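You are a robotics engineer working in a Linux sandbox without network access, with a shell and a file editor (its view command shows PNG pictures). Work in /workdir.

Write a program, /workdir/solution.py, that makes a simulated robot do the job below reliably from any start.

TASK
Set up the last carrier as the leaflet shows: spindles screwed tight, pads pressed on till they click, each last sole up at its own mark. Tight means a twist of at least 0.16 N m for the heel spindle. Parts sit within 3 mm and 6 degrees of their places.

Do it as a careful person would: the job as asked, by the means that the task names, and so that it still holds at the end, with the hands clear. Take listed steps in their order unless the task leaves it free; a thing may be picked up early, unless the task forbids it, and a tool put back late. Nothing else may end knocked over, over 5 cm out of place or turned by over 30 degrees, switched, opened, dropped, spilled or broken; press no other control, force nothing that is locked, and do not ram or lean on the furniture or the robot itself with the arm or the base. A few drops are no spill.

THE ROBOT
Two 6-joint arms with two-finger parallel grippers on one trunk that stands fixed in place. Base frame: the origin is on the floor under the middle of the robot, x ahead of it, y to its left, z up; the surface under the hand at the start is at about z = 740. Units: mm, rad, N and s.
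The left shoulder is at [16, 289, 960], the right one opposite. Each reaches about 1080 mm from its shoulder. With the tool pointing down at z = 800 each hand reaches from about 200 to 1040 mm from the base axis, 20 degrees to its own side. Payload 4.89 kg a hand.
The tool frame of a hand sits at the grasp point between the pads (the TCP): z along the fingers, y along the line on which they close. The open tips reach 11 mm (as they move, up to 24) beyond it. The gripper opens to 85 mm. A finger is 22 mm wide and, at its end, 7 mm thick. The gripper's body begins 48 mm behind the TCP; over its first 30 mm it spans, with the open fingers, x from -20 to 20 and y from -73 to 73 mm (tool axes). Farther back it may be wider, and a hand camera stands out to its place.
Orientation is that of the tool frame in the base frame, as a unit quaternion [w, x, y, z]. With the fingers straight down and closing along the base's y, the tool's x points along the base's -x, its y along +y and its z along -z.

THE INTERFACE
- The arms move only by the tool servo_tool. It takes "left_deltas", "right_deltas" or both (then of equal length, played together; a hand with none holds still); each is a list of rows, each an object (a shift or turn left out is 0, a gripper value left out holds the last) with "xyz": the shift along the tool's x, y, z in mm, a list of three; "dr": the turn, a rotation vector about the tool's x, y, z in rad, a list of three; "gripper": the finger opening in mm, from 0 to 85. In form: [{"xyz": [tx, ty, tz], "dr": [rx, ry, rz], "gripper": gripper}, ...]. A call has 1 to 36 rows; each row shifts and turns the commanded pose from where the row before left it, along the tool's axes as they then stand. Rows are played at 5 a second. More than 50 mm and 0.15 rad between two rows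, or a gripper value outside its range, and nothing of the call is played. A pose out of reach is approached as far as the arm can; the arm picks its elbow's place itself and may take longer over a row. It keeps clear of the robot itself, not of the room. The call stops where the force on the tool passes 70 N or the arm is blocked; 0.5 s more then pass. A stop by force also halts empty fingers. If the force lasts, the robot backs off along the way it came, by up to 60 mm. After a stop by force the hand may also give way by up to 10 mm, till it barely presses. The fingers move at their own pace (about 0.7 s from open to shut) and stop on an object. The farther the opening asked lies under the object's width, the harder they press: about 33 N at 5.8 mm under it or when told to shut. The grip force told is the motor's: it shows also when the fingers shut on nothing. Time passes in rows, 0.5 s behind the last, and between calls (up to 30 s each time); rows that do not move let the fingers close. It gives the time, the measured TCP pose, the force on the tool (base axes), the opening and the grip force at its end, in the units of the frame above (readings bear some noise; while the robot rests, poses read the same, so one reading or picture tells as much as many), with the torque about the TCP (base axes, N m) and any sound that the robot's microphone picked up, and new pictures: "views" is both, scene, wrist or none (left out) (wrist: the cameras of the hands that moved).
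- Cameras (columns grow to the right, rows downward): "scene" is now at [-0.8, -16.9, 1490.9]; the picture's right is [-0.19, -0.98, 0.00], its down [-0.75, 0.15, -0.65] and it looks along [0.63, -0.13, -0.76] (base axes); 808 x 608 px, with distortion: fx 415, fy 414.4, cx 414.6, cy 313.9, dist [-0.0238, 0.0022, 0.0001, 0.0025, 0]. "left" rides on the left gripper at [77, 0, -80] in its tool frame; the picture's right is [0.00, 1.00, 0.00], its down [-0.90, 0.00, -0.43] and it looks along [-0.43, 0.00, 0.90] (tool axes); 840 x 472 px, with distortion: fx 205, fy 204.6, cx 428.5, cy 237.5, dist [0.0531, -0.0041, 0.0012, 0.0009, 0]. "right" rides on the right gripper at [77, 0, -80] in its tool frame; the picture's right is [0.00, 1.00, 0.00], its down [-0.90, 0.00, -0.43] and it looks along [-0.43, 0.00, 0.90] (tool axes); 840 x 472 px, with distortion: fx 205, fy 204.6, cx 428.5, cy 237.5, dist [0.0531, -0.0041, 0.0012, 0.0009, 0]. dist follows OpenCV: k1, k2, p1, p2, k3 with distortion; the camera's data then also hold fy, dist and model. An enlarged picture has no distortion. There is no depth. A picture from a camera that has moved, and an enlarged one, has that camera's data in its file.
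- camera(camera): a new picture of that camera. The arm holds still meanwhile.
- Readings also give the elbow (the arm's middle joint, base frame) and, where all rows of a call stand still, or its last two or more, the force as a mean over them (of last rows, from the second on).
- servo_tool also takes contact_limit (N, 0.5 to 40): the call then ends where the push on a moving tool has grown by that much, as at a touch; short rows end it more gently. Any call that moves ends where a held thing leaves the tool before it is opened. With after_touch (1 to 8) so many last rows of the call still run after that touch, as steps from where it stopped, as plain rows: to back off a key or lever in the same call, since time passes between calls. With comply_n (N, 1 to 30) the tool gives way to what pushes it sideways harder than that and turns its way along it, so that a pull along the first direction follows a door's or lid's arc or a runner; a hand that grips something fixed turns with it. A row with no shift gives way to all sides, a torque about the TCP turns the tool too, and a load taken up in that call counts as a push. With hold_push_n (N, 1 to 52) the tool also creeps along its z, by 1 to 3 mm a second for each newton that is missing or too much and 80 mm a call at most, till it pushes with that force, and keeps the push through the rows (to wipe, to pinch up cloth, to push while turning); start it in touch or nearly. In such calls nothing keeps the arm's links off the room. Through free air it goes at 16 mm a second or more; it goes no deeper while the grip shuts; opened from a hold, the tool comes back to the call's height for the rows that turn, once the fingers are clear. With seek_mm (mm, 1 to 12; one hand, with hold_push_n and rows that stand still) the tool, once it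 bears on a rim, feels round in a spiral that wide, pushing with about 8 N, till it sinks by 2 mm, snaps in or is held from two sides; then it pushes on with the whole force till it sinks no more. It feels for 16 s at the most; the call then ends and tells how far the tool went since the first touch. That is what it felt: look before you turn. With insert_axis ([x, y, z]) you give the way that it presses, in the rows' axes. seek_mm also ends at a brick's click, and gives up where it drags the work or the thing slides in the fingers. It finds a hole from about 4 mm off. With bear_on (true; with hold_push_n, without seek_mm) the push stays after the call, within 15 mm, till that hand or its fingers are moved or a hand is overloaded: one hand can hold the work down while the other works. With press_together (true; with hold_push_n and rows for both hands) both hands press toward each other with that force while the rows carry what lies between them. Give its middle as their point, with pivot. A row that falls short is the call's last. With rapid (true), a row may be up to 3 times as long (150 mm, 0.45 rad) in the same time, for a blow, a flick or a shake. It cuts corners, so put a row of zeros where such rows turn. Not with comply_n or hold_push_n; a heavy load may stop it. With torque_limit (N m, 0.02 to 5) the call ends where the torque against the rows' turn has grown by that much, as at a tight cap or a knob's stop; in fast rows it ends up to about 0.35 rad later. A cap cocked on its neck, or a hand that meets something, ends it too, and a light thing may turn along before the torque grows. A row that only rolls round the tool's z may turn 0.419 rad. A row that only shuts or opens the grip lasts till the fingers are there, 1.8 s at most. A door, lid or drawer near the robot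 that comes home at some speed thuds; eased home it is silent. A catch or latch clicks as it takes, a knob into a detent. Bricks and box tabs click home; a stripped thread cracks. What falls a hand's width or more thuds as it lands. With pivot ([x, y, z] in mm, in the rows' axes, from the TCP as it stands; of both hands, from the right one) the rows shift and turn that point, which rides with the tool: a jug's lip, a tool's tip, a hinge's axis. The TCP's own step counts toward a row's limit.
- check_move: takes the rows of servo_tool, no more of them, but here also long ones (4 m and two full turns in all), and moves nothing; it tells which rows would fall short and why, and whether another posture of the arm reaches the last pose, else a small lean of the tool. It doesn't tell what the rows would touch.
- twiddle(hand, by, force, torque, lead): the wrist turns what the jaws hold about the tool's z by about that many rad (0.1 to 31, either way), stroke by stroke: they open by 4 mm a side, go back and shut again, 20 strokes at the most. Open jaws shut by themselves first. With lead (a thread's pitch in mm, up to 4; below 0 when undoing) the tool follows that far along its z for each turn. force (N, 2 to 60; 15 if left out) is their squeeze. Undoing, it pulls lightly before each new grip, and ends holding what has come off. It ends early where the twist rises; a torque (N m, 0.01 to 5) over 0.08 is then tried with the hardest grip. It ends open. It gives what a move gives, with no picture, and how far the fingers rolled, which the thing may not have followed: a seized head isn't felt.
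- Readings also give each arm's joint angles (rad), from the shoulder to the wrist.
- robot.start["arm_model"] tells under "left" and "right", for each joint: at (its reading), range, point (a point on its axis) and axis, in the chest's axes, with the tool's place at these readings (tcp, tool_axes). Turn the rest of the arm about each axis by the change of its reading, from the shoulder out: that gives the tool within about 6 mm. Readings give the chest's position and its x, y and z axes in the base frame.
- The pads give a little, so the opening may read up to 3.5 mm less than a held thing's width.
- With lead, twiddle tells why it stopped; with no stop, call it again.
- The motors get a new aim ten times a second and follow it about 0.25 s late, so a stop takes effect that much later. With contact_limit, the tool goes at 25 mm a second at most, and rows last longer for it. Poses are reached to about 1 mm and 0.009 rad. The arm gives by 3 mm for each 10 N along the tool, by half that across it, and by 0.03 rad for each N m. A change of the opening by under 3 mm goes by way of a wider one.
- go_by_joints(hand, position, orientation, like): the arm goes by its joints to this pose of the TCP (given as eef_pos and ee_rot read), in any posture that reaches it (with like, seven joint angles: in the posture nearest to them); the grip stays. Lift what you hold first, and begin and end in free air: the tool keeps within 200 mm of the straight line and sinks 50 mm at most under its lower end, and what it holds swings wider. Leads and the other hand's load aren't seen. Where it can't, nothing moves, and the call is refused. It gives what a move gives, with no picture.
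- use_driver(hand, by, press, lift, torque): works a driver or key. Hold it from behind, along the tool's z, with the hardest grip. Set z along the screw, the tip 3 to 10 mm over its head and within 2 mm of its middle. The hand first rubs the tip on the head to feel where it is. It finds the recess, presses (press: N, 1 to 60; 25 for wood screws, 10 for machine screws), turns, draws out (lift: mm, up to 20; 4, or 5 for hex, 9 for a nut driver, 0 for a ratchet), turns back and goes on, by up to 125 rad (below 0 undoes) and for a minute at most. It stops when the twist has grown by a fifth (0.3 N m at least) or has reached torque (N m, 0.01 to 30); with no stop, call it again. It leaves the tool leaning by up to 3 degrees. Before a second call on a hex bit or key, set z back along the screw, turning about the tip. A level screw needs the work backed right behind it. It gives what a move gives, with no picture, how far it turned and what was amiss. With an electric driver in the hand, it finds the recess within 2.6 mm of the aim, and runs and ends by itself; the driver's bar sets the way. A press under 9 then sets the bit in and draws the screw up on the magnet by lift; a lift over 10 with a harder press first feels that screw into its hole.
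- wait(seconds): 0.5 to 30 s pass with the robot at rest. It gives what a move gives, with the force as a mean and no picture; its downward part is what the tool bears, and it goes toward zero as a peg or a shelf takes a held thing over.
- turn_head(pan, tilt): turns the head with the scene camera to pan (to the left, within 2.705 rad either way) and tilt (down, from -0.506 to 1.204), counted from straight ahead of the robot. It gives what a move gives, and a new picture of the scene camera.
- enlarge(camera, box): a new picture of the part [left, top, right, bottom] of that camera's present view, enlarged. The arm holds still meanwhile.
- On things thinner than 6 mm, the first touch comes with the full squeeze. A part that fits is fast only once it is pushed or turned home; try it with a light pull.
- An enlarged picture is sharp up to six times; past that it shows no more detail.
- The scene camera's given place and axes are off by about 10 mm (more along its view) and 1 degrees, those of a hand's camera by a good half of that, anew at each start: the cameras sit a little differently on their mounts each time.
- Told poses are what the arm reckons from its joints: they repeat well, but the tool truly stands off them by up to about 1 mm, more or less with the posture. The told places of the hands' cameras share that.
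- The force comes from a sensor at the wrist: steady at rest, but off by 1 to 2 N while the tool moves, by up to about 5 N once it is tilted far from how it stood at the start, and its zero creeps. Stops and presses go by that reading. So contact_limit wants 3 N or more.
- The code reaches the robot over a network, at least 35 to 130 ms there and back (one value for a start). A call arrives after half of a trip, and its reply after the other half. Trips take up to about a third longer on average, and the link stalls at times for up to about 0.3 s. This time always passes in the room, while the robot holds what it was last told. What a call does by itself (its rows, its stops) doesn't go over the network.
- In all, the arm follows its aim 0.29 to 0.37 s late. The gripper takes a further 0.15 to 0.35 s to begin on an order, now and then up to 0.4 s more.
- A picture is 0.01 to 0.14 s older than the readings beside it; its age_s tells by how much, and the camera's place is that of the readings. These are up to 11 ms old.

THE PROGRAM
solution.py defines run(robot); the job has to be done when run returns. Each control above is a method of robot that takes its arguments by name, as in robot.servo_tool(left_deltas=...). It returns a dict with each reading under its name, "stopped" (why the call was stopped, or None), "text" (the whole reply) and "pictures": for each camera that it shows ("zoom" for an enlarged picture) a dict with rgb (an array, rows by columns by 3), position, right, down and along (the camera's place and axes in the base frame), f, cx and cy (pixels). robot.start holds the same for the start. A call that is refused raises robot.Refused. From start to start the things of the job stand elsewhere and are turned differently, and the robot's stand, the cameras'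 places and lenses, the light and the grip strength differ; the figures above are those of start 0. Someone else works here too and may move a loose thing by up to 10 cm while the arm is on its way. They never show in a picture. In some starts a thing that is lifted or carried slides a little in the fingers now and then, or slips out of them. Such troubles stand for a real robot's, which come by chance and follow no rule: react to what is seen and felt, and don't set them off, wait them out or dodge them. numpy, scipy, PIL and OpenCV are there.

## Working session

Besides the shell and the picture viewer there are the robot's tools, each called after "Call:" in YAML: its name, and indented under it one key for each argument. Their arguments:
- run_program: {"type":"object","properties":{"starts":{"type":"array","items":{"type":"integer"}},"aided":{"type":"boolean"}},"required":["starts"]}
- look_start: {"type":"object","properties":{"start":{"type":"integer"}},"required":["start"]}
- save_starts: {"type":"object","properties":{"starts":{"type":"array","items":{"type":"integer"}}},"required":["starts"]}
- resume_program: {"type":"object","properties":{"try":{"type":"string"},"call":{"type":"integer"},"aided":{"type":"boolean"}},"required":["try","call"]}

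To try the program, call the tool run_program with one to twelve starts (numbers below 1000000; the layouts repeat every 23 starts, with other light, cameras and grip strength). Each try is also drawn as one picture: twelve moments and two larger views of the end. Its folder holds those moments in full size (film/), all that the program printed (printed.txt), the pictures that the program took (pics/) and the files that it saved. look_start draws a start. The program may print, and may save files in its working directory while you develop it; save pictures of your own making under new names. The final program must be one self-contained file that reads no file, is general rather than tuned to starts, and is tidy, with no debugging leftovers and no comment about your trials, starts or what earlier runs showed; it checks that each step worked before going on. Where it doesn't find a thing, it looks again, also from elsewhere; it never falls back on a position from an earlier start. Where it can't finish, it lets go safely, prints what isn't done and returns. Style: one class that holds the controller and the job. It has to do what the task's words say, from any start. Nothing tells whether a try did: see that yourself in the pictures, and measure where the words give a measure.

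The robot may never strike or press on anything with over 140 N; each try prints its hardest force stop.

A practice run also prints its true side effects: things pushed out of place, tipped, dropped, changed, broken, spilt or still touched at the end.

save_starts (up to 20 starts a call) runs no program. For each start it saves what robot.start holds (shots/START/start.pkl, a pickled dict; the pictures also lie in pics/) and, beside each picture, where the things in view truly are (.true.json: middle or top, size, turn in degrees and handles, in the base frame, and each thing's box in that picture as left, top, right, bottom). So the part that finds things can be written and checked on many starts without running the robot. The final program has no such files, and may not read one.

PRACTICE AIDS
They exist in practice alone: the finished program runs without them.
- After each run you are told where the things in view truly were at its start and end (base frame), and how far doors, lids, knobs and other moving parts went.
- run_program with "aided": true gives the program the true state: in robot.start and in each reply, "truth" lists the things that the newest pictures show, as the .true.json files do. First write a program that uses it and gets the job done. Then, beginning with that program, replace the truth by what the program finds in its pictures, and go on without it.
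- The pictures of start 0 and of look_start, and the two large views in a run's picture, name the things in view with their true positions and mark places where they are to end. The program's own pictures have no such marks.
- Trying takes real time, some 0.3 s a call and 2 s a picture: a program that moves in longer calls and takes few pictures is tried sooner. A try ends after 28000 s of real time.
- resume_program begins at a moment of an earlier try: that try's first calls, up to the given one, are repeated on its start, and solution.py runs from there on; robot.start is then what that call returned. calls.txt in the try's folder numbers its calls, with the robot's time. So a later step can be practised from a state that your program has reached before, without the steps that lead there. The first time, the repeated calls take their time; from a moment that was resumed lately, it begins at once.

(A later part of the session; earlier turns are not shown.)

```bash
cd /workdir && sed -n 1,260p src/p5_parts.py
```

```text
    # ---------------------------------------------------------------- picking and setting small parts

    def crowding(self, hand, poses, opening, points):
        """A cost for little room around the hand at these poses; infinite where it or the arm would touch."""
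        room = self.clearance(poses, hand_boxes(opening), points)
        return np.inf if room < 1.5 or self.arm_room(hand, poses[:1], points) < 0 else 0.04 * max(0, 9 - room)

    def holds(self, hand, part):
        """The ways to grip a small part where it is, as (cost, tool pose), the best first."""
        height, ahead = part.pinch
        pinch, axis = apply(part.pose, height * UP), part.pose[:3, 0 if part.kind == 'tag' else 2]
        points, options = self.obstacles(part), []
        for lean, yaw in itertools.product(LEANS, heading(axis) + AROUND):
            T = downward(pinch, yaw, lean) @ pose(p=-ahead * UP)
            askew = abs(T[:3, 1] @ axis)
            if askew > 0.14:
                continue
            floor = min(self.headroom(T, hand_boxes(width)) for width in (part.width, part.opening))
            corner = np.array([11 * np.clip(lean / 0.4, -1, 1), 0, finger_reach(part.width) - ahead])
            share = max(0, 2.5 - floor) / -(T[2, :3] @ corner)
            T = T @ pose(p=-share * corner)
            cost = abs(lean) + 2 * askew + self.strain(hand, T, shifted(T, (part.stub[1] + 25) * UP))
            if share < 0.75 and cost < np.inf:
                cost += self.crowding(hand, [shifted(T, rise * UP) for rise in (0, 20, 40, 60)], part.opening, points)
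                options.append((cost, T))
        return sorted((option for option in options if option[0] < np.inf), key=lambda option: option[0])

    def setting(self, hand, part, in_hand, seat):
        """The best (cost, pose of the part) for setting a part that is held like this on its seat."""
        points, best = self.obstacles(part), (np.inf, None)
        for spin in [0.] if part.kind in ('tag', 'last') else AROUND:
            goal = seat @ pose(rot(spin * UP))
            T = goal @ inv(in_hand)
            if tilt(T) > 1.1 or self.headroom(T, hand_boxes(part.width)) < 0.5:
                continue
            cost = tilt(T) + self.strain(hand, T, shifted(T, (part.depth + 20) * UP))
            if cost < best[0]:
                cost += self.crowding(hand, [shifted(T, rise * UP) for rise in (0, 20, 40)], part.opening, points)
            if cost < best[0] and part.kind == 'spindle':
                cost += 0.3 * max(0, 5.4 - self.stroke(hand, shifted(T, part.depth * UP), seat, 1, points))
            if cost < best[0]:
                best = cost, goal
        return best

    def plan(self, part, seat):
        """The (cost, hand, tool pose) of the best grip with which the part gets to its seat."""
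        best = (np.inf, None, None)
        for hand in HANDS:
            tried = set()
            for cost, T in self.holds(hand, part):
                cost, in_hand = cost + 0.2 * self.parked(hand), inv(T) @ part.pose
                angle = round(20 * np.arctan2(in_hand[0, 2], -in_hand[2, 2]))
                if angle not in tried and cost < best[0]:
                    tried.add(angle)
                    best = cheapest([best, (cost + self.setting(hand, part, in_hand, seat)[0], hand, T)])
        return best

    def plan_turn(self, part, seat):
        """A way to lay a fallen or overturned part on its side so that it can be brought to its seat."""
        points, options = self.obstacles(part), []
        spots = grid((-390, -165), (390, 75), 30).reshape(-1, 3)
        spots = spots[np.abs(outside(apply(inv(self.plate), spots), -PLATE_HALF, PLATE_HALF)) > 40]
        room = KDTree(points[points[:, 2] > 1, :2]).query(spots[:, :2])[0].clip(0, 90)
        spots = spots[np.argsort(np.linalg.norm(spots, axis=1) / 20 - room)[:5]]
        spots[:, 2] = self.floor(spots) + part.width / 2
        for hand in HANDS:
            grips = [(cost, T, inv(T) @ part.pose) for cost, T in self.holds(hand, part)]
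            for cost, T, in_hand in [grip for grip in grips if abs(grip[2][0, 2]) > 0.6][:2]:
                lean = -np.arctan(in_hand[2, 2] / in_hand[0, 2])
                for spot, yaw in itertools.product(spots, AROUND[::2]):
                    B = downward(spot, yaw, lean) @ pose(p=-apply(in_hand, part.pinch[0] * UP))
                    if self.headroom(B, hand_boxes(part.width)) > 1:
                        options.append((cost + self.strain(hand, B, shifted(B, 50 * UP)), hand, T, B, B @ in_hand))
        for cost, hand, T, B, place in sorted(options, key=lambda option: option[0]):
            if (cost < np.inf and self.crowding(hand, [B, shifted(B, 30 * UP)], part.opening, points) < np.inf
                    and self.plan(moved(part, place), seat)[0] < np.inf):
                return Record(part=part, giver=hand, grip=T, place=B)
        return None

    def hover(self, hand, T, rise, grip=None):
        """Takes the hand over the pose T, with the other arm out of the way."""
        self.park(OTHER[hand])
        over = self.raised(hand, T, T[2, 3] + rise)
        if over is None:
            raise RuntimeError(f'the {hand} arm cannot get over its goal')
        self.travel(hand, over, grip)

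    def view_of(self, hand, part):
        return self.look(hand, apply(part.pose, part.middle), 2.2 * np.ptp(part.rings, axis=(0, 1)).max() + 80)

    def approach(self, hand, part, T):
        """Looks at a part from over the grip T and gives the grip as corrected; None if the part lies otherwise."""
        before, views = part.pose, []
        rise = max(75 if part.kind == 'last' else 60, 120 - T[2, 3])
        for aside in (70, 0) if fallen(part) or part.kind == 'tag' else (0,):
            self.hover(hand, shifted(T, aside * T[:3, 1]), rise, part.opening)
            views.append(self.view_of(hand, part))
        if self.settle(part, views) < (0.55 if part.kind == 'last' else 0.45) or not self.has_colour(part, views[-1]):
            part.pose = before
            self.search(part)
            return None
        shift = apply(part.pose, part.middle) - apply(before, part.middle)
        if np.linalg.norm(shift) > 10 or part.pose[:3, 2] @ before[:3, 2] < 0.98:
            return None
        T = shifted(T, shift) if part.kind == 'pad' or fallen(part) else part.pose @ inv(before) @ T
        self.move(hand, shifted(T, 55 * UP), shifted(T, 48 * UP), step=15)
        return T

    def pick(self, hand, part, T):
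        """Grips a part with the tool at about T and lifts it; tells whether it did."""
        T = self.approach(hand, part, T)
        if T is None:
            return False
        if self.feel(hand, T, 7):
            self.rise(hand, 60)
            self.search(part)
            return False
        self.move(hand, T)
        part.in_hand = inv(self.tcp(hand)) @ part.pose
        if self.take(hand, part):
            return True
        self.fingers(hand, part.opening)
        self.rise(hand, 60)
        return False

    def take(self, hand, part):
        """Shuts the fingers on the part and lifts it out; tells whether it came along."""
        if not self.gripping(part, self.fingers(hand, max(0, part.width - 12))):
            return False
        part.source = part.pose
        self.load[hand] = part
        if part.kind != 'last':
            middle = apply(part.in_hand, part.pinch[0] * UP)
            axis = part.in_hand[:3, 1 if part.kind == 'tag' else 2]
            square = np.cross(axis, EY) * np.sign(axis[1]) if part.kind == 'tag' else axis[1] * np.cross(EY, axis)
            part.in_hand = pose(rot(square), middle * [1, 0, 1]) @ pose(p=-middle) @ part.in_hand
        self.rise(hand, 50 if part.kind == 'last' else part.stub[1] + 25, step=8)
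        return True

    @staticmethod
    def gripping(part, opening):
        low, high = (44, 74) if part.kind == 'last' else (max(part.width - 4, 2), part.width + 3)
        return low < opening < high

    def sight_load(self, hand, views, slack, slides=((0, 0),), reach=4., way=None):
        """The best (quality, pose in the tool) of the held part, fitted from these slides (along the way, turn)."""
        part, tool = self.load[hand], self.tcp(hand)
        forward = unit(np.cross(tool[:3, 1], UP if way is None else -way))
        axes = pose(np.array([forward, tool[:3, 1], np.cross(forward, tool[:3, 1])]).T, apply(tool, 12 * UP))
        fits = []
        for drop, turn in slides:
            part.pose = axes @ twist([0, 0, -drop, 0, turn, 0]) @ inv(axes) @ tool @ part.in_hand
            fits.append((self.fit(part, views, slack, reach, axes), inv(tool) @ part.pose))
        return max(fits, key=lambda fit: fit[0])

    def require_hold(self, hand):
        if not self.gripping(self.load[hand], self.opening(hand)):
            raise RuntimeError(f'the {self.load[hand].kind} slipped out of the fingers')

    def note_slide(self, hand, drop):
        part, tool = self.load[hand], self.tcp(hand)
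        part.in_hand = inv(tool) @ shifted(tool @ part.in_hand, -drop * UP)

    def check_hold(self, hand, view):
        """Makes sure that the hand still holds its part, and allows for a slide; tells whether it slid."""
        part, slack = self.load[hand], [0.3, 1, 2, 0.002, 0.01, 0.002]
        self.require_hold(hand)
        if part.kind in ('tag', 'last'):
            return part.kind == 'last' and self.check_last(hand, view)
        quality, _ = self.sight_load(hand, [view], slack, reach=3.)
        if quality > 0.8:
            return False
        better, in_hand = self.sight_load(hand, [view], slack, [(drop, 0) for drop in range(0, 46, 4)])
        if max(quality, better) < 0.35 and part.kind != 'pad':
            raise RuntimeError(f'the {part.kind} is not seen in the hand')
        drop = (self.tcp(hand) @ (part.in_hand - in_hand))[2, 3]
        if better < max(0.55, quality + 0.12) or drop < 4:
            return False
        self.note_slide(hand, drop)
        return True

    def relocate(self, target, view):
        """Fits a hole or a part on the plate to the view; once the plate has been checked, it may stay unseen."""
        expected = target.pose
        if self.fit(target, [view], UPRIGHT, 4) < 0.4:
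            target.pose = expected
            if not self.plate_checked:
                raise RuntimeError(f'the {target.kind} is not seen in its place')

    def line_up(self, hand, target, seat):
        """Brings the held part just over its seat on the target; gives the tool's pose with the part seated."""
        part = self.load[hand]
        for _ in range(4):
            cost, goal = self.setting(hand, part, part.in_hand, target.pose @ seat)
            if cost == np.inf:
                raise RuntimeError(f'the {part.kind} cannot be set in as it is held')
            T = goal @ inv(part.in_hand)
            back = -50 * np.clip(0.4 + T[2, 0], 0, 1) * level(heading(T[:3, 0])) * (part.kind != 'last')
            hovers = [shifted(T, (part.depth + rise) * UP + share * back)
                      for rise in (40, 20) for share in (1, 0.5, 0)]
            self.travel(hand, max(hovers, key=lambda hover: self.reachable(hand, hover)))
            view = self.look(hand, (goal[:3, 3] + 2 * apply(self.tcp(hand), 5 * UP)) / 3,
                             500 if part.kind == 'last' else 250)
            if self.check_hold(hand, view):
                continue
            expected = target.pose
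            if target.kind in ('hole', 'post'):
                self.relocate(target, view)
            T = shifted(T, (target.pose - expected)[:3, 3])
            self.move(hand, shifted(T, (self.tcp(hand) - T)[2, 3] * UP), step=20)
            if not self.feel(hand, shifted(T, (part.depth + 7) * UP), 6):
                return T
            self.note_slide(hand, (self.tcp(hand) - T)[2, 3] - part.depth - 1)
            self.rise(hand, 30)
        raise RuntimeError(f'the {part.kind} does not stay put in the fingers')

    @staticmethod
    def likeliest(T, misses):
        """The pose near T at which an opening most likely is, given the places where it was missed."""
        spots = grid((-6, -6), (6, 6), 0.25).reshape(-1, 3)
        odds = np.exp(-np.linalg.norm(spots, axis=1) / 1.3)
        for miss in misses:
            odds *= 1 - 0.95 * np.exp(-(np.linalg.norm((T[:3, 3] + spots - miss)[:, :2], axis=1) / 1.1) ** 3)
        return shifted(T, spots[odds.argmax()])

    def seek(self, hand, force, width):
        down = (-UP @ self.tcp(hand)[:3, :3]).tolist()
        self.servo(hand, [STILL] * 3, hold_push_n=force, seek_mm=width, insert_axis=down)

    def insert(self, hand, T, enough):
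        """Lowers the held part till it is in by enough mm, feeling round where it stands on the rim."""
        part, misses, self.sounds = self.load[hand], [], ''

        def entered():
            return part.depth - (self.tcp(hand) - T)[2, 3]

        while len(misses) < 30:
            spot = self.likeliest(T, misses)
            over = shifted(spot, (part.depth - entered() + 4 if misses else part.depth + 4) * UP)
            self.move(hand, shifted(self.tcp(hand), (over - self.tcp(hand))[2, 3] * UP), over, step=4)
            self.feel(hand, shifted(spot, -3 * UP), part.push, step=part.push / 4)
            if 3 < entered() < enough:
                self.press(hand, T, part.push + 6)
            elif entered() < enough and part.kind in ('post', 'spindle') and len(misses) % 8 == 0:
                self.seek(hand, 10, 6)
            self.require_hold(hand)
            if entered() > enough or self.clicked():
                return
            misses.append(self.tcp(hand)[:3, 3])
        raise RuntimeError(f'the {part.kind} does not go in')

    def drop_in(self, hand, target, seat):
        """Sets the held part into the target's opening; a touch on the rim first tells how low it hangs."""
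        part = self.load[hand]
        T = self.line_up(hand, target, shifted(seat, part.rim * EY))
        if not self.feel(hand, shifted(T, (part.depth - 12) * UP), 4, step=1.5):
            raise RuntimeError(f'the {part.kind} does not meet the rim')
        lift = (self.tcp(hand) - T)[2, 3] - part.depth
        self.insert(hand, shifted(T, lift * UP - part.rim * target.pose[:3, 1]), part.depth - 4)
```

```bash
cd /workdir && sed -n 260,510p src/p5_parts.py
```

```text
        self.insert(hand, shifted(T, lift * UP - part.rim * target.pose[:3, 1]), part.depth - 4)
        return self.let_go(hand, target.pose @ seat)

    def press(self, hand, T, force):
        """Pushes straight down, to a little under the height of T at the most."""
        self.feel(hand, shifted(self.tcp(hand), ((T - self.tcp(hand))[2, 3] - force / 3 - 2) * UP), force, step=2)

    def let_go(self, hand, T, placed=True):
        """Opens the fingers on a part that is now at T, and gives the part."""
        part, self.load[hand] = self.load[hand], None
        vars(part).update(pose=T, seat=T, placed=placed, hand=hand, grip=self.tcp(hand))
        self.fingers(hand, SOLE_OPENING if placed and part.kind == 'last' else part.opening)
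        return part

    def lay_down(self, hand, place):
        """Lays what the hand holds on the bench and lets go of it."""
        T = place @ inv(self.load[hand].in_hand)
        self.hover(hand, T, 50)
        self.move(hand, shifted(T, 50 * UP), shifted(T, 35 * UP), step=15)
        self.require_hold(hand)
        self.feel(hand, shifted(T, -12 * UP), 5, step=3)
        self.let_go(hand, place, placed=False)
        self.rise(hand, 60)

    def seen_at(self, part, T, view):
        """Whether the view shows a part that was set near T; its pose then is the one seen."""
        last = part.kind == 'last'
        anchor = apply(T, part.thimble if last else np.zeros(3))
        slack = [2, 2, 3, 0.03, 0.02, 0.15] if last else [2, 2, 0.05, 0.001, 0.001, 0.01]
        fits = []
        for rise, pitch in ((0, 0), (12, 0.08), (25, 0.13)) if last else ((0, 0),):
            part.pose = pose(rot(-pitch * self.plate[:3, 0]), anchor + rise * UP) @ pose(p=-anchor) @ T
            quality = self.fit(part, [view], slack, 12 if last else 3, pose(p=anchor + rise * UP))
            if np.linalg.norm((apply(part.pose @ inv(T), anchor) - anchor)[:2]) < (8 if last else 3):
                fits.append((quality, part.pose))
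            if fits and fits[-1][0] > 0.85:
                break
        quality, seen = max(fits, key=lambda fit: fit[0], default=(0, T))
        found = quality > (0.55 if last else 0.45)
        part.pose = seen if found else T
        return found

    def confirm(self, part):
        """Backs away from a part that was set, and looks whether it sits on its seat."""
        hand = part.hand
        self.rise(hand, max(0, part.grip[2, 3] + 65 - self.tcp(hand)[2, 3]))
        if not self.seen_at(part, part.seat, self.view_of(hand, part)):
            raise RuntimeError(f'the {part.kind} is not seen on its seat')

    def fetch(self, kind, seat):
        """Gets a free part of that kind into a hand that can set it on the seat, a stray one first."""
        for _ in range(8):
            for hand, part in self.load.items():
                if part is not None:
                    return hand, part
            free = [part for part in self.resting() if part.kind == kind and not part.placed]
            cost, hand, T, part = cheapest((cost + 3 * (part.source is None), hand, T, part)
                                           for part in free for cost, hand, T in [self.plan(part, seat)])
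            if cost < np.inf:
                self.pick(hand, part, T)
                continue
            way = next(filter(None, (self.plan_turn(part, seat) for part in free)), None)
            if way is None:
                break
            if self.pick(way.giver, way.part, way.grip):
                self.lay_down(way.giver, way.place @ way.part.in_hand)
        raise RuntimeError(f'no {kind} can be brought there')

    # ---------------------------------------------------------------- spindles

    def stroke(self, hand, T, seat, sense, points):
        """How far the tool can go round the seat's axis from T, clockwise for sense 1."""
        boxes = hand_boxes(KINDS['spindle'].opening)
        for angle in np.arange(0, 6.1, 0.15):
            turned = seat @ pose(rot(-sense * (angle + 0.15) * UP)) @ inv(seat) @ T
            if not self.reachable(hand, turned, margin=0.04) or self.clearance([turned], boxes, points) < 3:
                return angle
        return angle

    def turning_rows(self, hand, seat, angle, feed):
        """Rows that take the tool clockwise round the seat's axis and down by feed mm a turn."""
        T = self.tcp(hand)
        upright = T[2, 2] < -0.9995
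        count = int(np.ceil(abs(angle) / (0.41 if upright else 0.14)))
        step = angle / count
        if upright:
            return [{'dr': [0, 0, step], 'xyz': [0, 0, feed * step / 2 / np.pi]}] * count
        screw = pose(rot(-step * UP), -feed * step / 2 / np.pi * UP)
        return self.rows((T, seat @ screw @ inv(seat) @ T), 50, 0.15) * count

    def engage(self, hand, T):
        """Starts the held spindle's thread, which shows in that it then resists a light pull."""
        part = self.load[hand]
        points, misses = self.obstacles(), []
        while len(misses) < 12:
            spot = self.likeliest(T, misses)
            self.move(hand, shifted(spot, (part.depth + 4) * UP), step=4)
            free = self.force(hand)[2]
            if not self.feel(hand, shifted(spot, 4 * UP), 4, step=1.5):
                raise RuntimeError('the spindle does not meet the plate')
            seat = pose(p=apply(self.tcp(hand) @ part.in_hand, [0, 0, 0]) * [1, 1, 0])
            angle = self.stroke(hand, self.tcp(hand), seat, 1, points)
            press = {'xyz': (-1.2 * UP @ self.tcp(hand)[:3, :3]).tolist()}
            self.servo(hand, [press] + self.turning_rows(hand, seat, angle, 0.8 * PITCH))
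            low = self.tcp(hand)
            self.servo(hand, [{'xyz': (1.2 * UP @ low[:3, :3]).tolist()}] * 3)
            if self.force(hand)[2] < free - 3:
                self.servo(hand, [{'xyz': (-2.4 * UP @ low[:3, :3]).tolist()}, STILL])
                return
            misses += [spot[:3, 3]] * 2
            self.move(hand, shifted(low, 6 * UP))
            self.servo(hand, self.turning_rows(hand, seat, -angle, 0) + [STILL])
        raise RuntimeError('the thread does not catch')

    def screw_home(self, spindle):
        """Runs a started spindle down, stroke by stroke, and tightens it."""
        hand, seat, points, (height, ahead) = spindle.hand, spindle.seat, self.obstacles(spindle), spindle.pinch
        options = []
        for lean, yaw in itertools.product(LEANS[:7], AROUND):
            T = downward(seat[:3, 3] + (spindle.pose[2, 3] + height) * UP, yaw, lean) @ pose(p=-ahead * UP)
            if self.reachable(hand, T, shifted(T, 10 * UP), margin=0.04) and cheapest(options)[0] > -5.5:
                options.append((abs(lean) - self.stroke(hand, T, seat, 1, points), T))
        cost, start = cheapest(options)[:2]
        if cost > -1:
            raise RuntimeError('no room to turn the spindle')
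        angle = self.stroke(hand, start, seat, 1, points)
        if max(tilt(start), tilt(self.tcp(hand))) > 0.03:
            self.rise(hand, 25)
            self.travel(hand, shifted(start, 10 * UP))
        else:
            self.wind_back(hand, seat, start)
        self.move(hand, start, step=5)
        for _ in range(int(55 / angle) + 1):
            if not self.gripping(spindle, self.fingers(hand, spindle.width - 3.5) - 1.5):
                raise RuntimeError('the spindle is not between the fingers')
            tight = self.servo(hand, self.turning_rows(hand, seat, angle, PITCH), torque_limit=0.1)['stopped']
            sunk = min(self.wound(hand, start) / (2 * np.pi) * PITCH, spindle.pose[2, 3] + 0.5)
            start, spindle.pose = shifted(start, -sunk * UP), shifted(spindle.pose, -sunk * UP)
            self.fingers(hand, spindle.width + 9)
            self.wind_back(hand, seat, start)
            self.move(hand, start, step=5)
            if spindle.pose[2, 3] < (5 if tight else 0) and self.tighten(hand, spindle, seat):
                return self.confirm(spindle)
        raise RuntimeError('the spindle does not get tight')

    def wound(self, hand, start):
        """How far the tool has gone round clockwise from the start."""
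        return (heading(start[:3, 1]) - heading(self.tcp(hand)[:3, 1]) + 0.08) % (2 * np.pi) - 0.08

    def wind_back(self, hand, seat, start):
        if self.wound(hand, start) > 0.05:
            self.servo(hand, self.turning_rows(hand, seat, -self.wound(hand, start), 0))

    def tighten(self, hand, part, seat):
        """Twists with the hardest grip, step by step; tells whether the twist came up."""
        zero = np.mean([self.servo(hand, [STILL])[hand + '_moment'][2] for _ in range(3)])
        start = self.tcp(hand)
        self.fingers(hand, part.width - 12)
        twists = [0.]
        while len(twists) < 22 and np.mean(twists[-2:]) < 0.27:
            rows = self.turning_rows(hand, seat, 0.02 if max(twists) > 0.1 else 0.04, PITCH)
            twists.append(self.servo(hand, rows + [STILL])[hand + '_moment'][2] - zero)
            if len(twists) > 8 and max(twists) < 0.1:
                break
        self.fingers(hand, part.width + 9)
        if np.mean(sorted(twists)[-3:]) > 0.21 or np.mean(twists[-2:]) >= 0.27:
            return True
        self.move(hand, start)
        return False

    def set_spindle(self, column):
        hole = new_part('hole', self.plate @ pose(p=[column, SPINDLE_ROW, 0]))
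        hand, spindle = self.fetch('spindle', hole.pose)
        self.engage(hand, self.line_up(hand, hole, np.eye(4)))
        held = self.tcp(hand) @ spindle.in_hand
        self.let_go(hand, pose(p=(hole.pose + held)[:3, 3] * [0.5, 0.5, 0]))
        spindle.pose = shifted(spindle.seat, (spindle.depth - 1) * UP)
        return spindle

    # ---------------------------------------------------------------- posts, pads and the tag

    def set_post(self, column):
        hole = new_part('hole', self.plate @ pose(p=[column, POST_ROW, 0]))
        hand, _ = self.fetch('post', hole.pose)
        return self.drop_in(hand, hole, np.eye(4))

    def placed_at(self, kind, x, y):
        for part in self.parts:
            if part.kind == kind and part.placed and np.linalg.norm((inv(self.plate) @ part.pose)[:2, 3] - [x, y]) < 20:
                return part
        raise RuntimeError(f'its {kind} is missing')

    def set_pad(self, column):
        post = self.placed_at('post', column, POST_ROW)
        shoulder = pose(p=post.profile[1][1] * UP)
        hand, _ = self.fetch('pad', post.pose @ shoulder)
        T = self.line_up(hand, post, shoulder)
        self.insert(hand, T, 3)
        if not self.clicked():
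            self.press(hand, T, 16)
        return self.let_go(hand, post.pose @ shoulder)

    def click_home(self, pad):
        """Presses on a pad that has not clicked yet."""
        top = apply(pad.seat, pad.profile[-1][1] * UP)
        if not self.clicked() and not self.press_on(pad.hand, top, (22, 35), lambda _: self.clicked()):
            raise RuntimeError('the pad did not click')
        self.confirm(pad)

    def clicked(self):
        return 'click' in self.sounds or 'snap' in self.sounds

    def press_on(self, hand, point, forces, done):
        """Presses on a point with the tips of the shut fingers, harder each time, till done(tips' height)."""
        T = self.tcp(hand)
        tips = apply(T, corners(hand_boxes(0)[[0, 4]]))
        lowest = tips[tips[:, 2] < tips[:, 2].min() + 1.5].mean(0)
        T = shifted(T, point - lowest)
        self.rise(hand, max(0, T[2, 3] + 40 - self.tcp(hand)[2, 3]))
        self.move(hand, shifted(T, (self.tcp(hand) - T)[2, 3] * UP), grip=0)
        for force in forces:
            self.feel(hand, shifted(T, -20 * UP), force, step=2)
            if done((self.tcp(hand) - T)[2, 3]):
                break
        else:
            force = None
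        self.rise(hand, 20)
        self.fingers(hand, 60)
        return force is not None

    def set_tag(self):
        slot = new_part('slot', self.plate @ pose(p=SLOT))
        hand, _ = self.fetch('tag', shifted(slot.pose, SLOT_TOP * UP))
        return self.drop_in(hand, slot, pose(p=SLOT_TOP * UP))

    def check_tag(self, tag):
        """Looks at the tag's face to see whether it stands upright on the bottom of the slot."""
        self.rise(tag.hand, max(0, tag.grip[2, 3] + 65 - self.tcp(tag.hand)[2, 3]))
        turn = heading(tag.seat[:3, 1]) + 0.4 * np.sin(2 * len(self.troubles))
        view = self.view_from_above(apply(tag.seat, tag.middle), 190, 200, turn, 130)
        twins = [moved(tag, tag.seat @ pose(rot(lean * EY), 15 * abs(lean) * UP)) for lean in (0, 0.3, -0.3)]
        cost, seen = cheapest((-self.fit(twin, [view], [2, 1, 2, 0.03, 0.1, 0.01], 4, tag.seat), twin.pose)
                              for twin in twins)
        if -cost < 0.55:
            raise RuntimeError('the tag is not seen in the slot')
        if abs(rotvec(inv(tag.seat) @ seen)[1]) > 0.08 or (seen - tag.seat)[2, 3] > 3:
            tag.pose, tag.placed = seen, False
            raise RuntimeError('the tag does not sit right')
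```

```bash
cd /workdir && cat src/p6_lasts.py src/p7_job.py src/p9_end.py
```

```text
    # ---------------------------------------------------------------- lasts

    def backed_off(self, last, grip):
        """The grip, drawn back till the gripper's body is clear of the last."""
        while self.clearance([grip], hand_boxes(85)[8:], last.rings.reshape(-1, 3)) < 3:
            grip = grip @ pose(p=-1.5 * UP)
        return grip

    def side_grips(self, last, leans):
        """Grips (lean, tool in the last's frame) across sole and instep of a lying last; lean is toward the heel."""
        up = np.sign(last.pose[2, 1])
        for lean, flip in itertools.product(leans, (0, np.pi)):
            R = (rot(up * lean * UP) @ np.array([EX, up * UP, -up * EY]).T
                 @ rot(0.2 * up * max(lean, 0) * EX) @ rot((flip - 0.3 * up) * UP))
            grip = self.backed_off(last, pose(R, [16, 0, -20]))
            if abs(grip[1, 3]) < 7:
                yield lean, grip

    def sole_grips(self, last):
        """Grips (cost, tool in the last's frame) across the waist, from the side of the sole."""
        for x, lean, flip in itertools.product((-28, -36, -44, -52), (0, 0.15, 0.3, 0.45), (0, np.pi)):
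            grip = self.backed_off(last, pose(rot(lean * EY) @ rot(flip * UP), [x, 0, -24]))
            yield (BALANCE - x) / 20, grip

    def lifting(self, hand, T, points):
        """The cost of taking or leaving a lying last with the tool at T."""
        cost = self.strain(hand, T, shifted(T, 55 * UP))
        if cost == np.inf or self.headroom(T, hand_boxes(60)) < 2:
            return np.inf
        return cost + self.crowding(hand, [shifted(T, rise * UP) for rise in (0, 20, 40, 60)], 85, points)

    def hands_apart(self, side, sole):
        """The room between the two grippers while one takes the last from the other."""
        points = filled(np.concatenate([hand_boxes(52), hand_boxes(70)[:8]]), 7)
        way = [inv(side) @ sole @ pose(p=-back * UP) for back in (0, 15, 30, 60)]
        return self.clearance(way, hand_boxes(SOLE_OPENING), points)

    def meeting(self, giver, side, sole, points):
        """The best (cost, pose of the last) at which it can pass from one grip to the other."""
        options, back = [], pose(p=-90 * UP)
        for x, yaw, roll in itertools.product((-330, 0, 330), AROUND[::2], (0, -0.35, 0.35, -0.7, 0.7)):
            last = pose(rot(yaw * UP) @ rot((np.pi + roll) * EX), [x, -40, 215])
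            A, B = last @ side, last @ sole
            if A[2, 2] < 0.05 and self.reachable(giver, A) and self.arm_room(giver, [A, A @ back], points) > 10:
                cost = (abs(roll) + 0.5 * (x == 0) + self.strain(giver, A, A @ back, other=B)
                        + self.strain(OTHER[giver], B, B @ back, other=A))
                options.append((cost, last))
        return cheapest(options)[:2]

    def plan_pass(self, last, seat):
        """The best way for one hand to lift the last and the other to set it on its seat, if there is one."""
        points, options = self.obstacles(last), []
        for giver in HANDS:
            sides = [(abs(lean) + self.lifting(giver, last.pose @ side, points), side)
                     for lean, side in self.side_grips(last, (0, -0.2, -0.4, 0.2))]
            sides = [option for option in sides if option[0] < np.inf]
            soles = [(cost + self.setting(OTHER[giver], last, inv(sole), seat)[0], sole)
                     for cost, sole in (self.sole_grips(last) if sides else ())]
            options += [(a + b, giver, side, sole) for a, side in sides for b, sole in soles if b < np.inf]
        for _, giver, side, sole in sorted(options, key=lambda option: option[0]):
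            if self.hands_apart(side, sole) > 5:
                cost, place = self.meeting(giver, side, sole, points)
                if cost < 1.5:
                    return Record(giver=giver, side=side, sole=sole, place=place)
        return None

    def room_on_mat(self, last, T, points):
        """How far a last that lies at T is from the mat's edges and all else."""
        hull = skin(last, T)[::3]
        plate = outside(apply(inv(self.plate), hull), -PLATE_HALF, PLATE_HALF).min()
        return min(plate, 25 - outside(hull, *MAT_EDGES).max(), points.query(hull, distance_upper_bound=30)[0].min())

    def plan_relay(self, last, seat):
        """A way to lay the last down where it can be passed on from, if there is one."""
        points, start = self.obstacles(last), last.pose
        grips = [(abs(lean) + self.lifting(hand, start @ side, points), hand, side)
                 for lean, side in self.side_grips(last, (0, 0.2, 0.35, 0.5, 0.6, -0.3, -0.5)) for hand in HANDS]
        grips = sorted((grip for grip in grips if grip[0] < np.inf), key=lambda grip: grip[0])[:3]
        tree, options = KDTree(points), []
        for spot, yaw in itertools.product(LAST_SPOTS, AROUND if grips else ()):
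            T = lying(spot, yaw, -np.sign(start[2, 1]))
            room = self.room_on_mat(last, T, tree)
            if room > 15:
                options += [(cost + self.lifting(hand, T @ side, points) - room / 50, hand, side, T)
                            for cost, hand, side in grips]
        for cost, hand, side, T in sorted(options, key=lambda option: option[0]):
            if cost < np.inf and self.plan_pass(moved(last, T), seat):
                return Record(giver=hand, side=side, sole=None, place=T)
        return None

    def heel_grips(self, last):
        """Grips (cost, tool pose) that reach flat over the heel of a lying last, round its waist and instep."""
        up, hull = np.sign(last.pose[2, 1]), skin(last, last.pose)
        for x, yaw, lean in itertools.product((-6, -14, -22), (0.6, 0.75), (0.9, 1.)):
            T = downward(apply(last.pose, [x, 0, -7]), heading(last.pose[:3, 0]) + up * yaw, lean)
            T = T @ pose(rot((np.pi + 0.45 * up) * UP), -8 * UP)
            while self.clearance([T], hand_boxes(85), hull) < 1:
                T = shifted(T, UP)
            yield abs(x + 12) / 20 + abs(yaw - 0.75) + abs(lean - 1), T

    def plan_drag(self, last):
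        """The best (cost, hand, grip, pull) for drawing a last toward the arm that is nearest to it."""
        hand = min(HANDS, key=lambda hand: np.linalg.norm(self.root(hand) - last.pose[:3, 3]))
        toward, points = unit((self.root(hand) - last.pose[:3, 3]) * [1, 1, 0]), self.obstacles(last)
        tree, options = KDTree(points), []
        pulls = [length * level(angle) for angle in AROUND for length in (30, 60, 90, 120)]
        pulls = [pull for pull in pulls if pull @ toward > 15
                 and min(self.room_on_mat(last, shifted(last.pose, s * pull), tree) for s in (0.5, 1)) > 10]
        for (cost, T), pull in itertools.product(self.heel_grips(last), pulls):
            cost += self.strain(hand, T, shifted(T, 55 * UP), shifted(T, pull)) - pull @ toward / 50
            if cost < cheapest(options)[0]:
                way = [shifted(T, share * pull + rise * UP) for share in (0, 0.5, 1) for rise in (-5, 30)]
                options.append((cost + self.crowding(hand, way, 85, points), hand, T, pull))
        return cheapest(options)

    def drag(self, last):
        """Draws a last that is out of reach over the mat by its heel."""
        cost, hand, T, pull = self.plan_drag(last)
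        if cost == np.inf:
            raise RuntimeError('the last is out of reach')
        T = self.approach(hand, last, T)
        if T is None:
            return
        self.feel(hand, shifted(T, -6 * UP), 5, step=3)
        self.move(hand, shifted(self.tcp(hand), 3 * UP))
        self.fingers(hand, 63)
        self.servo(hand, self.rows((self.tcp(hand), shifted(self.tcp(hand), pull)), 6, 1) + [STILL])
        self.fingers(hand, 85)
        self.rise(hand, 50)
        last.pose = shifted(last.pose, pull)
        self.search(last)

    def measure_last(self, hand):
        """Measures with both hands' cameras how this hand holds the last."""
        last, tool = self.load[hand], self.tcp(hand)
        self.require_hold(hand)
        views = [self.look(camera, apply(tool @ last.in_hand, last.middle), 560) for camera in (hand, OTHER[hand])]
        for slides in ([(0, 0)], itertools.product((0, 12, 24), np.linspace(-0.9, 0.9, 13))):
            quality, in_hand = self.sight_load(hand, views, [8, 4, 8, 0.08, 0.15, 0.08], slides, 14., tool[:3, 2])
            if quality > 0.72:
                break
        if quality < 0.5:
            raise RuntimeError('the last is not seen in the hand')
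        last.in_hand = in_hand
        last.glimpse = self.glimpse(hand, views[0])

    def glimpse(self, hand, view):
        """How the held last shows to the hand's own camera and fingers, for telling later whether it slid."""
        quality, in_hand = self.sight_load(hand, [view], [3, 2, 3, 0.002, 0.002, 0.002], reach=6.)
        return Record(quality=quality, place=in_hand[:3, 3], opening=self.opening(hand))

    def check_last(self, hand, view):
        """Tells whether the held last may have slid; if so, both hands meet again to measure it."""
        last = self.load[hand]
        then, now = last.glimpse, self.glimpse(hand, view)
        if (then and now.quality > 0.6 * then.quality and abs(now.opening - then.opening) < 0.3
                and np.linalg.norm(now.place - then.place) < 3):
            return False
        self.travel(hand, last.way.place @ inv(last.in_hand))
        self.travel(OTHER[hand], last.way.watch, grip=85)
        self.measure_last(hand)
        self.park(OTHER[hand])
        return True

    def pass_last(self, last):
        """Passes the last from the hand that lifted it to the other, which takes it from the sole."""
        way = last.way
        giver, taker = way.giver, OTHER[way.giver]
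        self.park(taker)
        self.travel(giver, way.place @ inv(last.in_hand))
        self.require_hold(giver)
        self.travel(taker, way.place @ way.sole @ pose(p=-80 * UP), grip=SOLE_OPENING)
        self.measure_last(giver)
        if self.hands_apart(inv(last.in_hand), way.sole) < 0:
            raise RuntimeError('the last has slid too far to be passed on')
        grip = self.tcp(giver) @ last.in_hand @ way.sole
        backs = [back for back in (70, 55) if self.reachable(taker, grip @ pose(p=-back * UP))][:1] + [40]
        self.move(taker, *(grip @ pose(p=-back * UP) for back in backs), step=15)
        if self.feel(taker, grip, 6) or not self.gripping(last, self.fingers(taker, last.width - 12)):
            raise RuntimeError('the other hand did not get hold of the last')
        last.in_hand = inv(self.tcp(taker)) @ self.tcp(giver) @ last.in_hand
        self.load = {giver: None, taker: last}
        self.fingers(giver, 70)
        way.watch, last.glimpse = self.tcp(giver) @ pose(p=-90 * UP), None
        self.move(giver, way.watch, step=15)
        self.fingers(giver, 85)
        self.measure_last(taker)

    def bring_last(self, last, spindle, seat):
        """Gets the last sole up into the hand that can set it on the spindle, and gives that hand."""
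        for _ in range(16):
            hand = self.holder(last)
            if hand is None:
                last.way = self.plan_pass(last, spindle.pose @ seat) or self.plan_relay(last, spindle.pose @ seat)
                if last.way is None:
                    self.drag(last)
                    continue
                if last.way.sole is not None:
                    self.inspect(OTHER[last.way.giver], spindle, spindle.pose @ seat @ last.way.sole)
                self.pick(last.way.giver, last, last.pose @ last.way.side)
            elif hand != last.way.giver:
                self.park(OTHER[hand])
                return hand
            elif last.way.sole is None:
                self.lay_down(hand, last.way.place)
            else:
                self.pass_last(last)
        raise RuntimeError('the last cannot be brought within reach')

    def inspect(self, hand, part, T):
        """Fits a part on the plate in a view from over the tool pose T."""
        self.hover(hand, T, 50, 85)
        self.relocate(part, self.view_of(hand, part))

    def thread_on(self, hand, T):
        """Feels for the spindle's pin with the held last, giving way to the side where it binds."""
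        last, misses, spot = self.load[hand], [], T
        last.glimpse = None
        self.move(hand, shifted(T, (last.depth + 4) * UP), step=4)
        free = self.force(hand)
        for tries in range(14):
            self.feel(hand, shifted(spot, (last.depth - 13) * UP), 3.5 + tries / 4, step=1)
            self.require_hold(hand)
            here = self.tcp(hand)
            entered = last.depth - (here - T)[2, 3]
            if entered > 9:
                return self.push_home(hand, T, free)
            if entered > 2.5:
                push = (self.force(hand) - free) * [1, 1, 0]
                give = 0.7 * push / max(1.5, np.linalg.norm(push))
                spot = shifted(T, (here - T)[:3, 3] * [1, 1, 0] + give)
                self.move(hand, shifted(spot, (last.depth - entered) * UP))
            else:
                misses.append(here[:3, 3])
                spot = self.likeliest(T, misses)
                self.move(hand, shifted(here, 4 * UP), shifted(spot, (last.depth - entered + 4) * UP), step=4)
        raise RuntimeError('the last does not go on its spindle')

    def push_home(self, hand, T, free):
        """Pushes the held last down its pin; where it jams, the hand eases off and shifts, to the heel first."""
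        across, along = self.plate[:3, :2].T
        stride, heights = -1.8, []
        for force in (7, 9, 12, 12, 12, 15, 15, 15, 15):
            self.press(hand, T, force)
            self.require_hold(hand)
            heights.append((self.tcp(hand) - T)[2, 3])
            if heights[-1] < 1.5 or heights[-1] < 6 and len(heights) > 3 and np.ptp(heights[-3:]) < 1:
                return
            push = self.force(hand) - free
            if push @ along * np.sign(stride) < -5:
                stride = -stride
            shift = 1.5 * UP + stride * along + np.clip(push @ across / 5, -0.8, 0.8) * across
            self.move(hand, shifted(self.tcp(hand), shift))
        raise RuntimeError('the last jams on its spindle')

    def set_last(self):
        """Sets the last that is in hand, or else the nearest free one, on its spindle."""
        def remoteness(part):
            return self.holder(part) is None, min(np.linalg.norm(self.root(hand) - part.pose[:3, 3]) for hand in HANDS)

        last = min((part for part in self.parts if part.kind == 'last' and not part.placed), key=remoteness)
        spindle = self.placed_at('spindle', last.column, SPINDLE_ROW)
        R = self.plate[:3, :3] @ np.array([EY, EX, -UP]).T
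        seat = inv(pose(spindle.pose[:3, :3])) @ pose(R, LAST_SEAT * UP - R @ last.thimble)
        hand = self.bring_last(last, spindle, seat)
        self.thread_on(hand, self.line_up(hand, spindle, seat))
        last.home = False
        return self.let_go(hand, spindle.pose @ seat)

    def straighten(self, last):
        """Takes a last that sits askew, lifts its toe off the pad and sets it down straight."""
        hand, grip, T = last.hand, last.pose @ inv(last.in_hand), last.seat @ inv(last.in_hand)
        self.move(hand, shifted(grip, 50 * UP), grip=SOLE_OPENING)
        self.feel(hand, grip, 6)
        free = self.force(hand)
        if not self.gripping(last, self.fingers(hand, last.width - 12)):
            raise RuntimeError('the fingers missed the last')
        self.load[hand], last.placed = last, False
        height = max(0, (self.tcp(hand) - T)[2, 3]) + 8
        self.feel(hand, shifted(self.tcp(hand), 8 * UP), 20, step=2)
        self.move(hand, shifted(T, height * UP), step=1.5, turn=0.02)
        self.push_home(hand, T, free)
        self.let_go(hand, last.seat)

    def seat_last(self, last):
        """Presses a last home on its spindle, and sets it straight where it sits askew."""
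        for allowed in (1.5, 1.5, 1.8, 2.1, 2.4):
            if not last.home:
                last.home = self.press_on(last.hand, apply(last.seat, HEEL), (12, 20, 32), lambda height: height < 2)
            self.confirm(last)
            aside, rise = (apply(last.pose, point) - apply(last.seat, point) for point in (last.middle, last.thimble))
            last.home = last.home and rise[2] < 2.5
            if last.home and abs(aside @ self.plate[:3, 0]) < allowed:
                return
            self.straighten(last)
        raise RuntimeError('the last does not sit right on its spindle')

    def revisit(self, column):
        """Goes back over the last at this mark, which the later work may have shifted."""
        last = next(part for part in self.parts if part.kind == 'last' and part.column == column)
        if not last.placed:
            return self.set_last()
        self.hover(last.hand, last.grip, 65, SOLE_OPENING)
        return last

    # ---------------------------------------------------------------- the job

    def put_back(self, into_rack=True):
        """Sets down what a hand holds where it was taken from; a last that is sole up, where there is room."""
        for hand, part in [(hand, part) for hand, part in self.load.items() if part]:
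            if part.kind == 'last' and hand != part.way.giver:
                tree = KDTree(self.obstacles())
                places = (pose(rot(yaw * UP) @ rot((np.pi + roll) * EX), [*spot, MAT + THIMBLE[2]])
                          for spot, yaw, roll in itertools.product(LAST_SPOTS, AROUND[::2], (0.3, -0.3)))
                self.lay_down(hand, cheapest((self.strain(hand, T @ inv(part.in_hand))
                                              - self.room_on_mat(part, T, tree), T) for T in places)[1])
                part.lost = True
            elif into_rack and part.stub[1] and part.source[2, 2] > 0.99:
                self.drop_in(hand, Record(kind='rack', pose=part.source), np.eye(4)).placed = False
                self.rise(hand, 60)
            else:
                self.lay_down(hand, part.source)

    def free_hands(self):
        """Notes what has slipped out of the fingers, and draws the hands back from the work and each other."""
        for hand in sorted(HANDS, key=lambda hand: self.load[hand] is not None):
            part, T = self.load[hand], self.tcp(hand)
            if part is not None and not self.gripping(part, self.fingers(hand, part.width - 12)):
                part.pose, part.lost, self.load[hand] = T @ part.in_hand, True, None
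            if self.load[hand] is None and not self.parked(hand):
                self.fingers(hand, self.opening(hand) + 16)
            if T[2, 3] < 170 or self.load[hand] is None and self.load[OTHER[hand]] and not self.parked(hand):
                away = UP if T[2, 3] < 170 else -T[:3, 2]
                self.servo(hand, self.rows((T, shifted(T, 80 * away)), 5, 1), contact_limit=15)

    def take_stock(self, part):
        """Sorts things out after a trouble; tells whether the part, if one was set, is still in its place."""
        self.free_hands()
        if any(self.load.values()) and len(self.troubles) % 3:
            return False
        self.put_back()
        self.follow_plate()
        if part is not None and part.placed:
            view = self.view_from_above(apply(part.pose, part.middle), 260, 400, len(self.troubles))
            part.lost = not self.seen_at(part, part.pose, view)
        for stray in self.parts:
            if stray.lost:
                self.search(stray)
        if part is not None and part.placed:
            self.hover(part.hand, part.grip, 60, 60)
        return part is not None and part.placed

    def attempt(self, bring, finish):
        """Brings a part to its seat and finishes it there, taking stock and going on after a trouble."""
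        self.troubles, self.plate_checked, part = [], False, None
        while True:
            try:
                if not (self.troubles and self.take_stock(part)):
                    part = bring()
                return finish(part)
            except self.mishaps as trouble:
                self.troubles.append(str(trouble))
                if len(self.troubles) == 10 or self.troubles[-5:].count(str(trouble)) == 5:
                    raise

    def steps(self):
        """The leaflet's steps as (name, bring, finish)."""
        rows = (('heel spindle', self.set_spindle, self.screw_home), ('toe post', self.set_post, self.confirm),
                ('toe pad', self.set_pad, self.click_home))
        return ([(f'{name} {number}', partial(bring, column), finish)
                 for name, bring, finish in rows for number, column in enumerate(COLUMNS, 1)]
                + [('lot tag', self.set_tag, self.check_tag)]
                + [(f'last {number}', self.set_last, self.seat_last) for number in range(1, 5)]
                + [(f'check at mark {number}', partial(self.revisit, column), self.seat_last)
                   for number, column in enumerate(COLUMNS, 1)])

    def prepare(self):
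        self.find_plate()
        self.survey(self.calibrate('left') + self.calibrate('right'))

    def withdraw(self):
        """Puts down what the hands still hold, and takes them away from the bench."""
        chores = [self.free_hands, self.put_back, partial(self.put_back, into_rack=False)]
        for chore in chores + [partial(self.park, hand) for hand in HANDS]:
            try:
                chore()
            except self.mishaps as trouble:
                print(f'While withdrawing: {trouble}.')

    def work(self):
        steps = self.steps()
        try:
            self.prepare()
            while steps:
                self.attempt(*steps[0][1:])
                steps.pop(0)
            print('The carrier is set up.')
        except self.mishaps as trouble:
            print(f'Stopped because {trouble}. Not done: {", ".join(step[0] for step in steps)}.')
        self.withdraw()


def run(robot):
    LastCarrierJob(robot).work()
```

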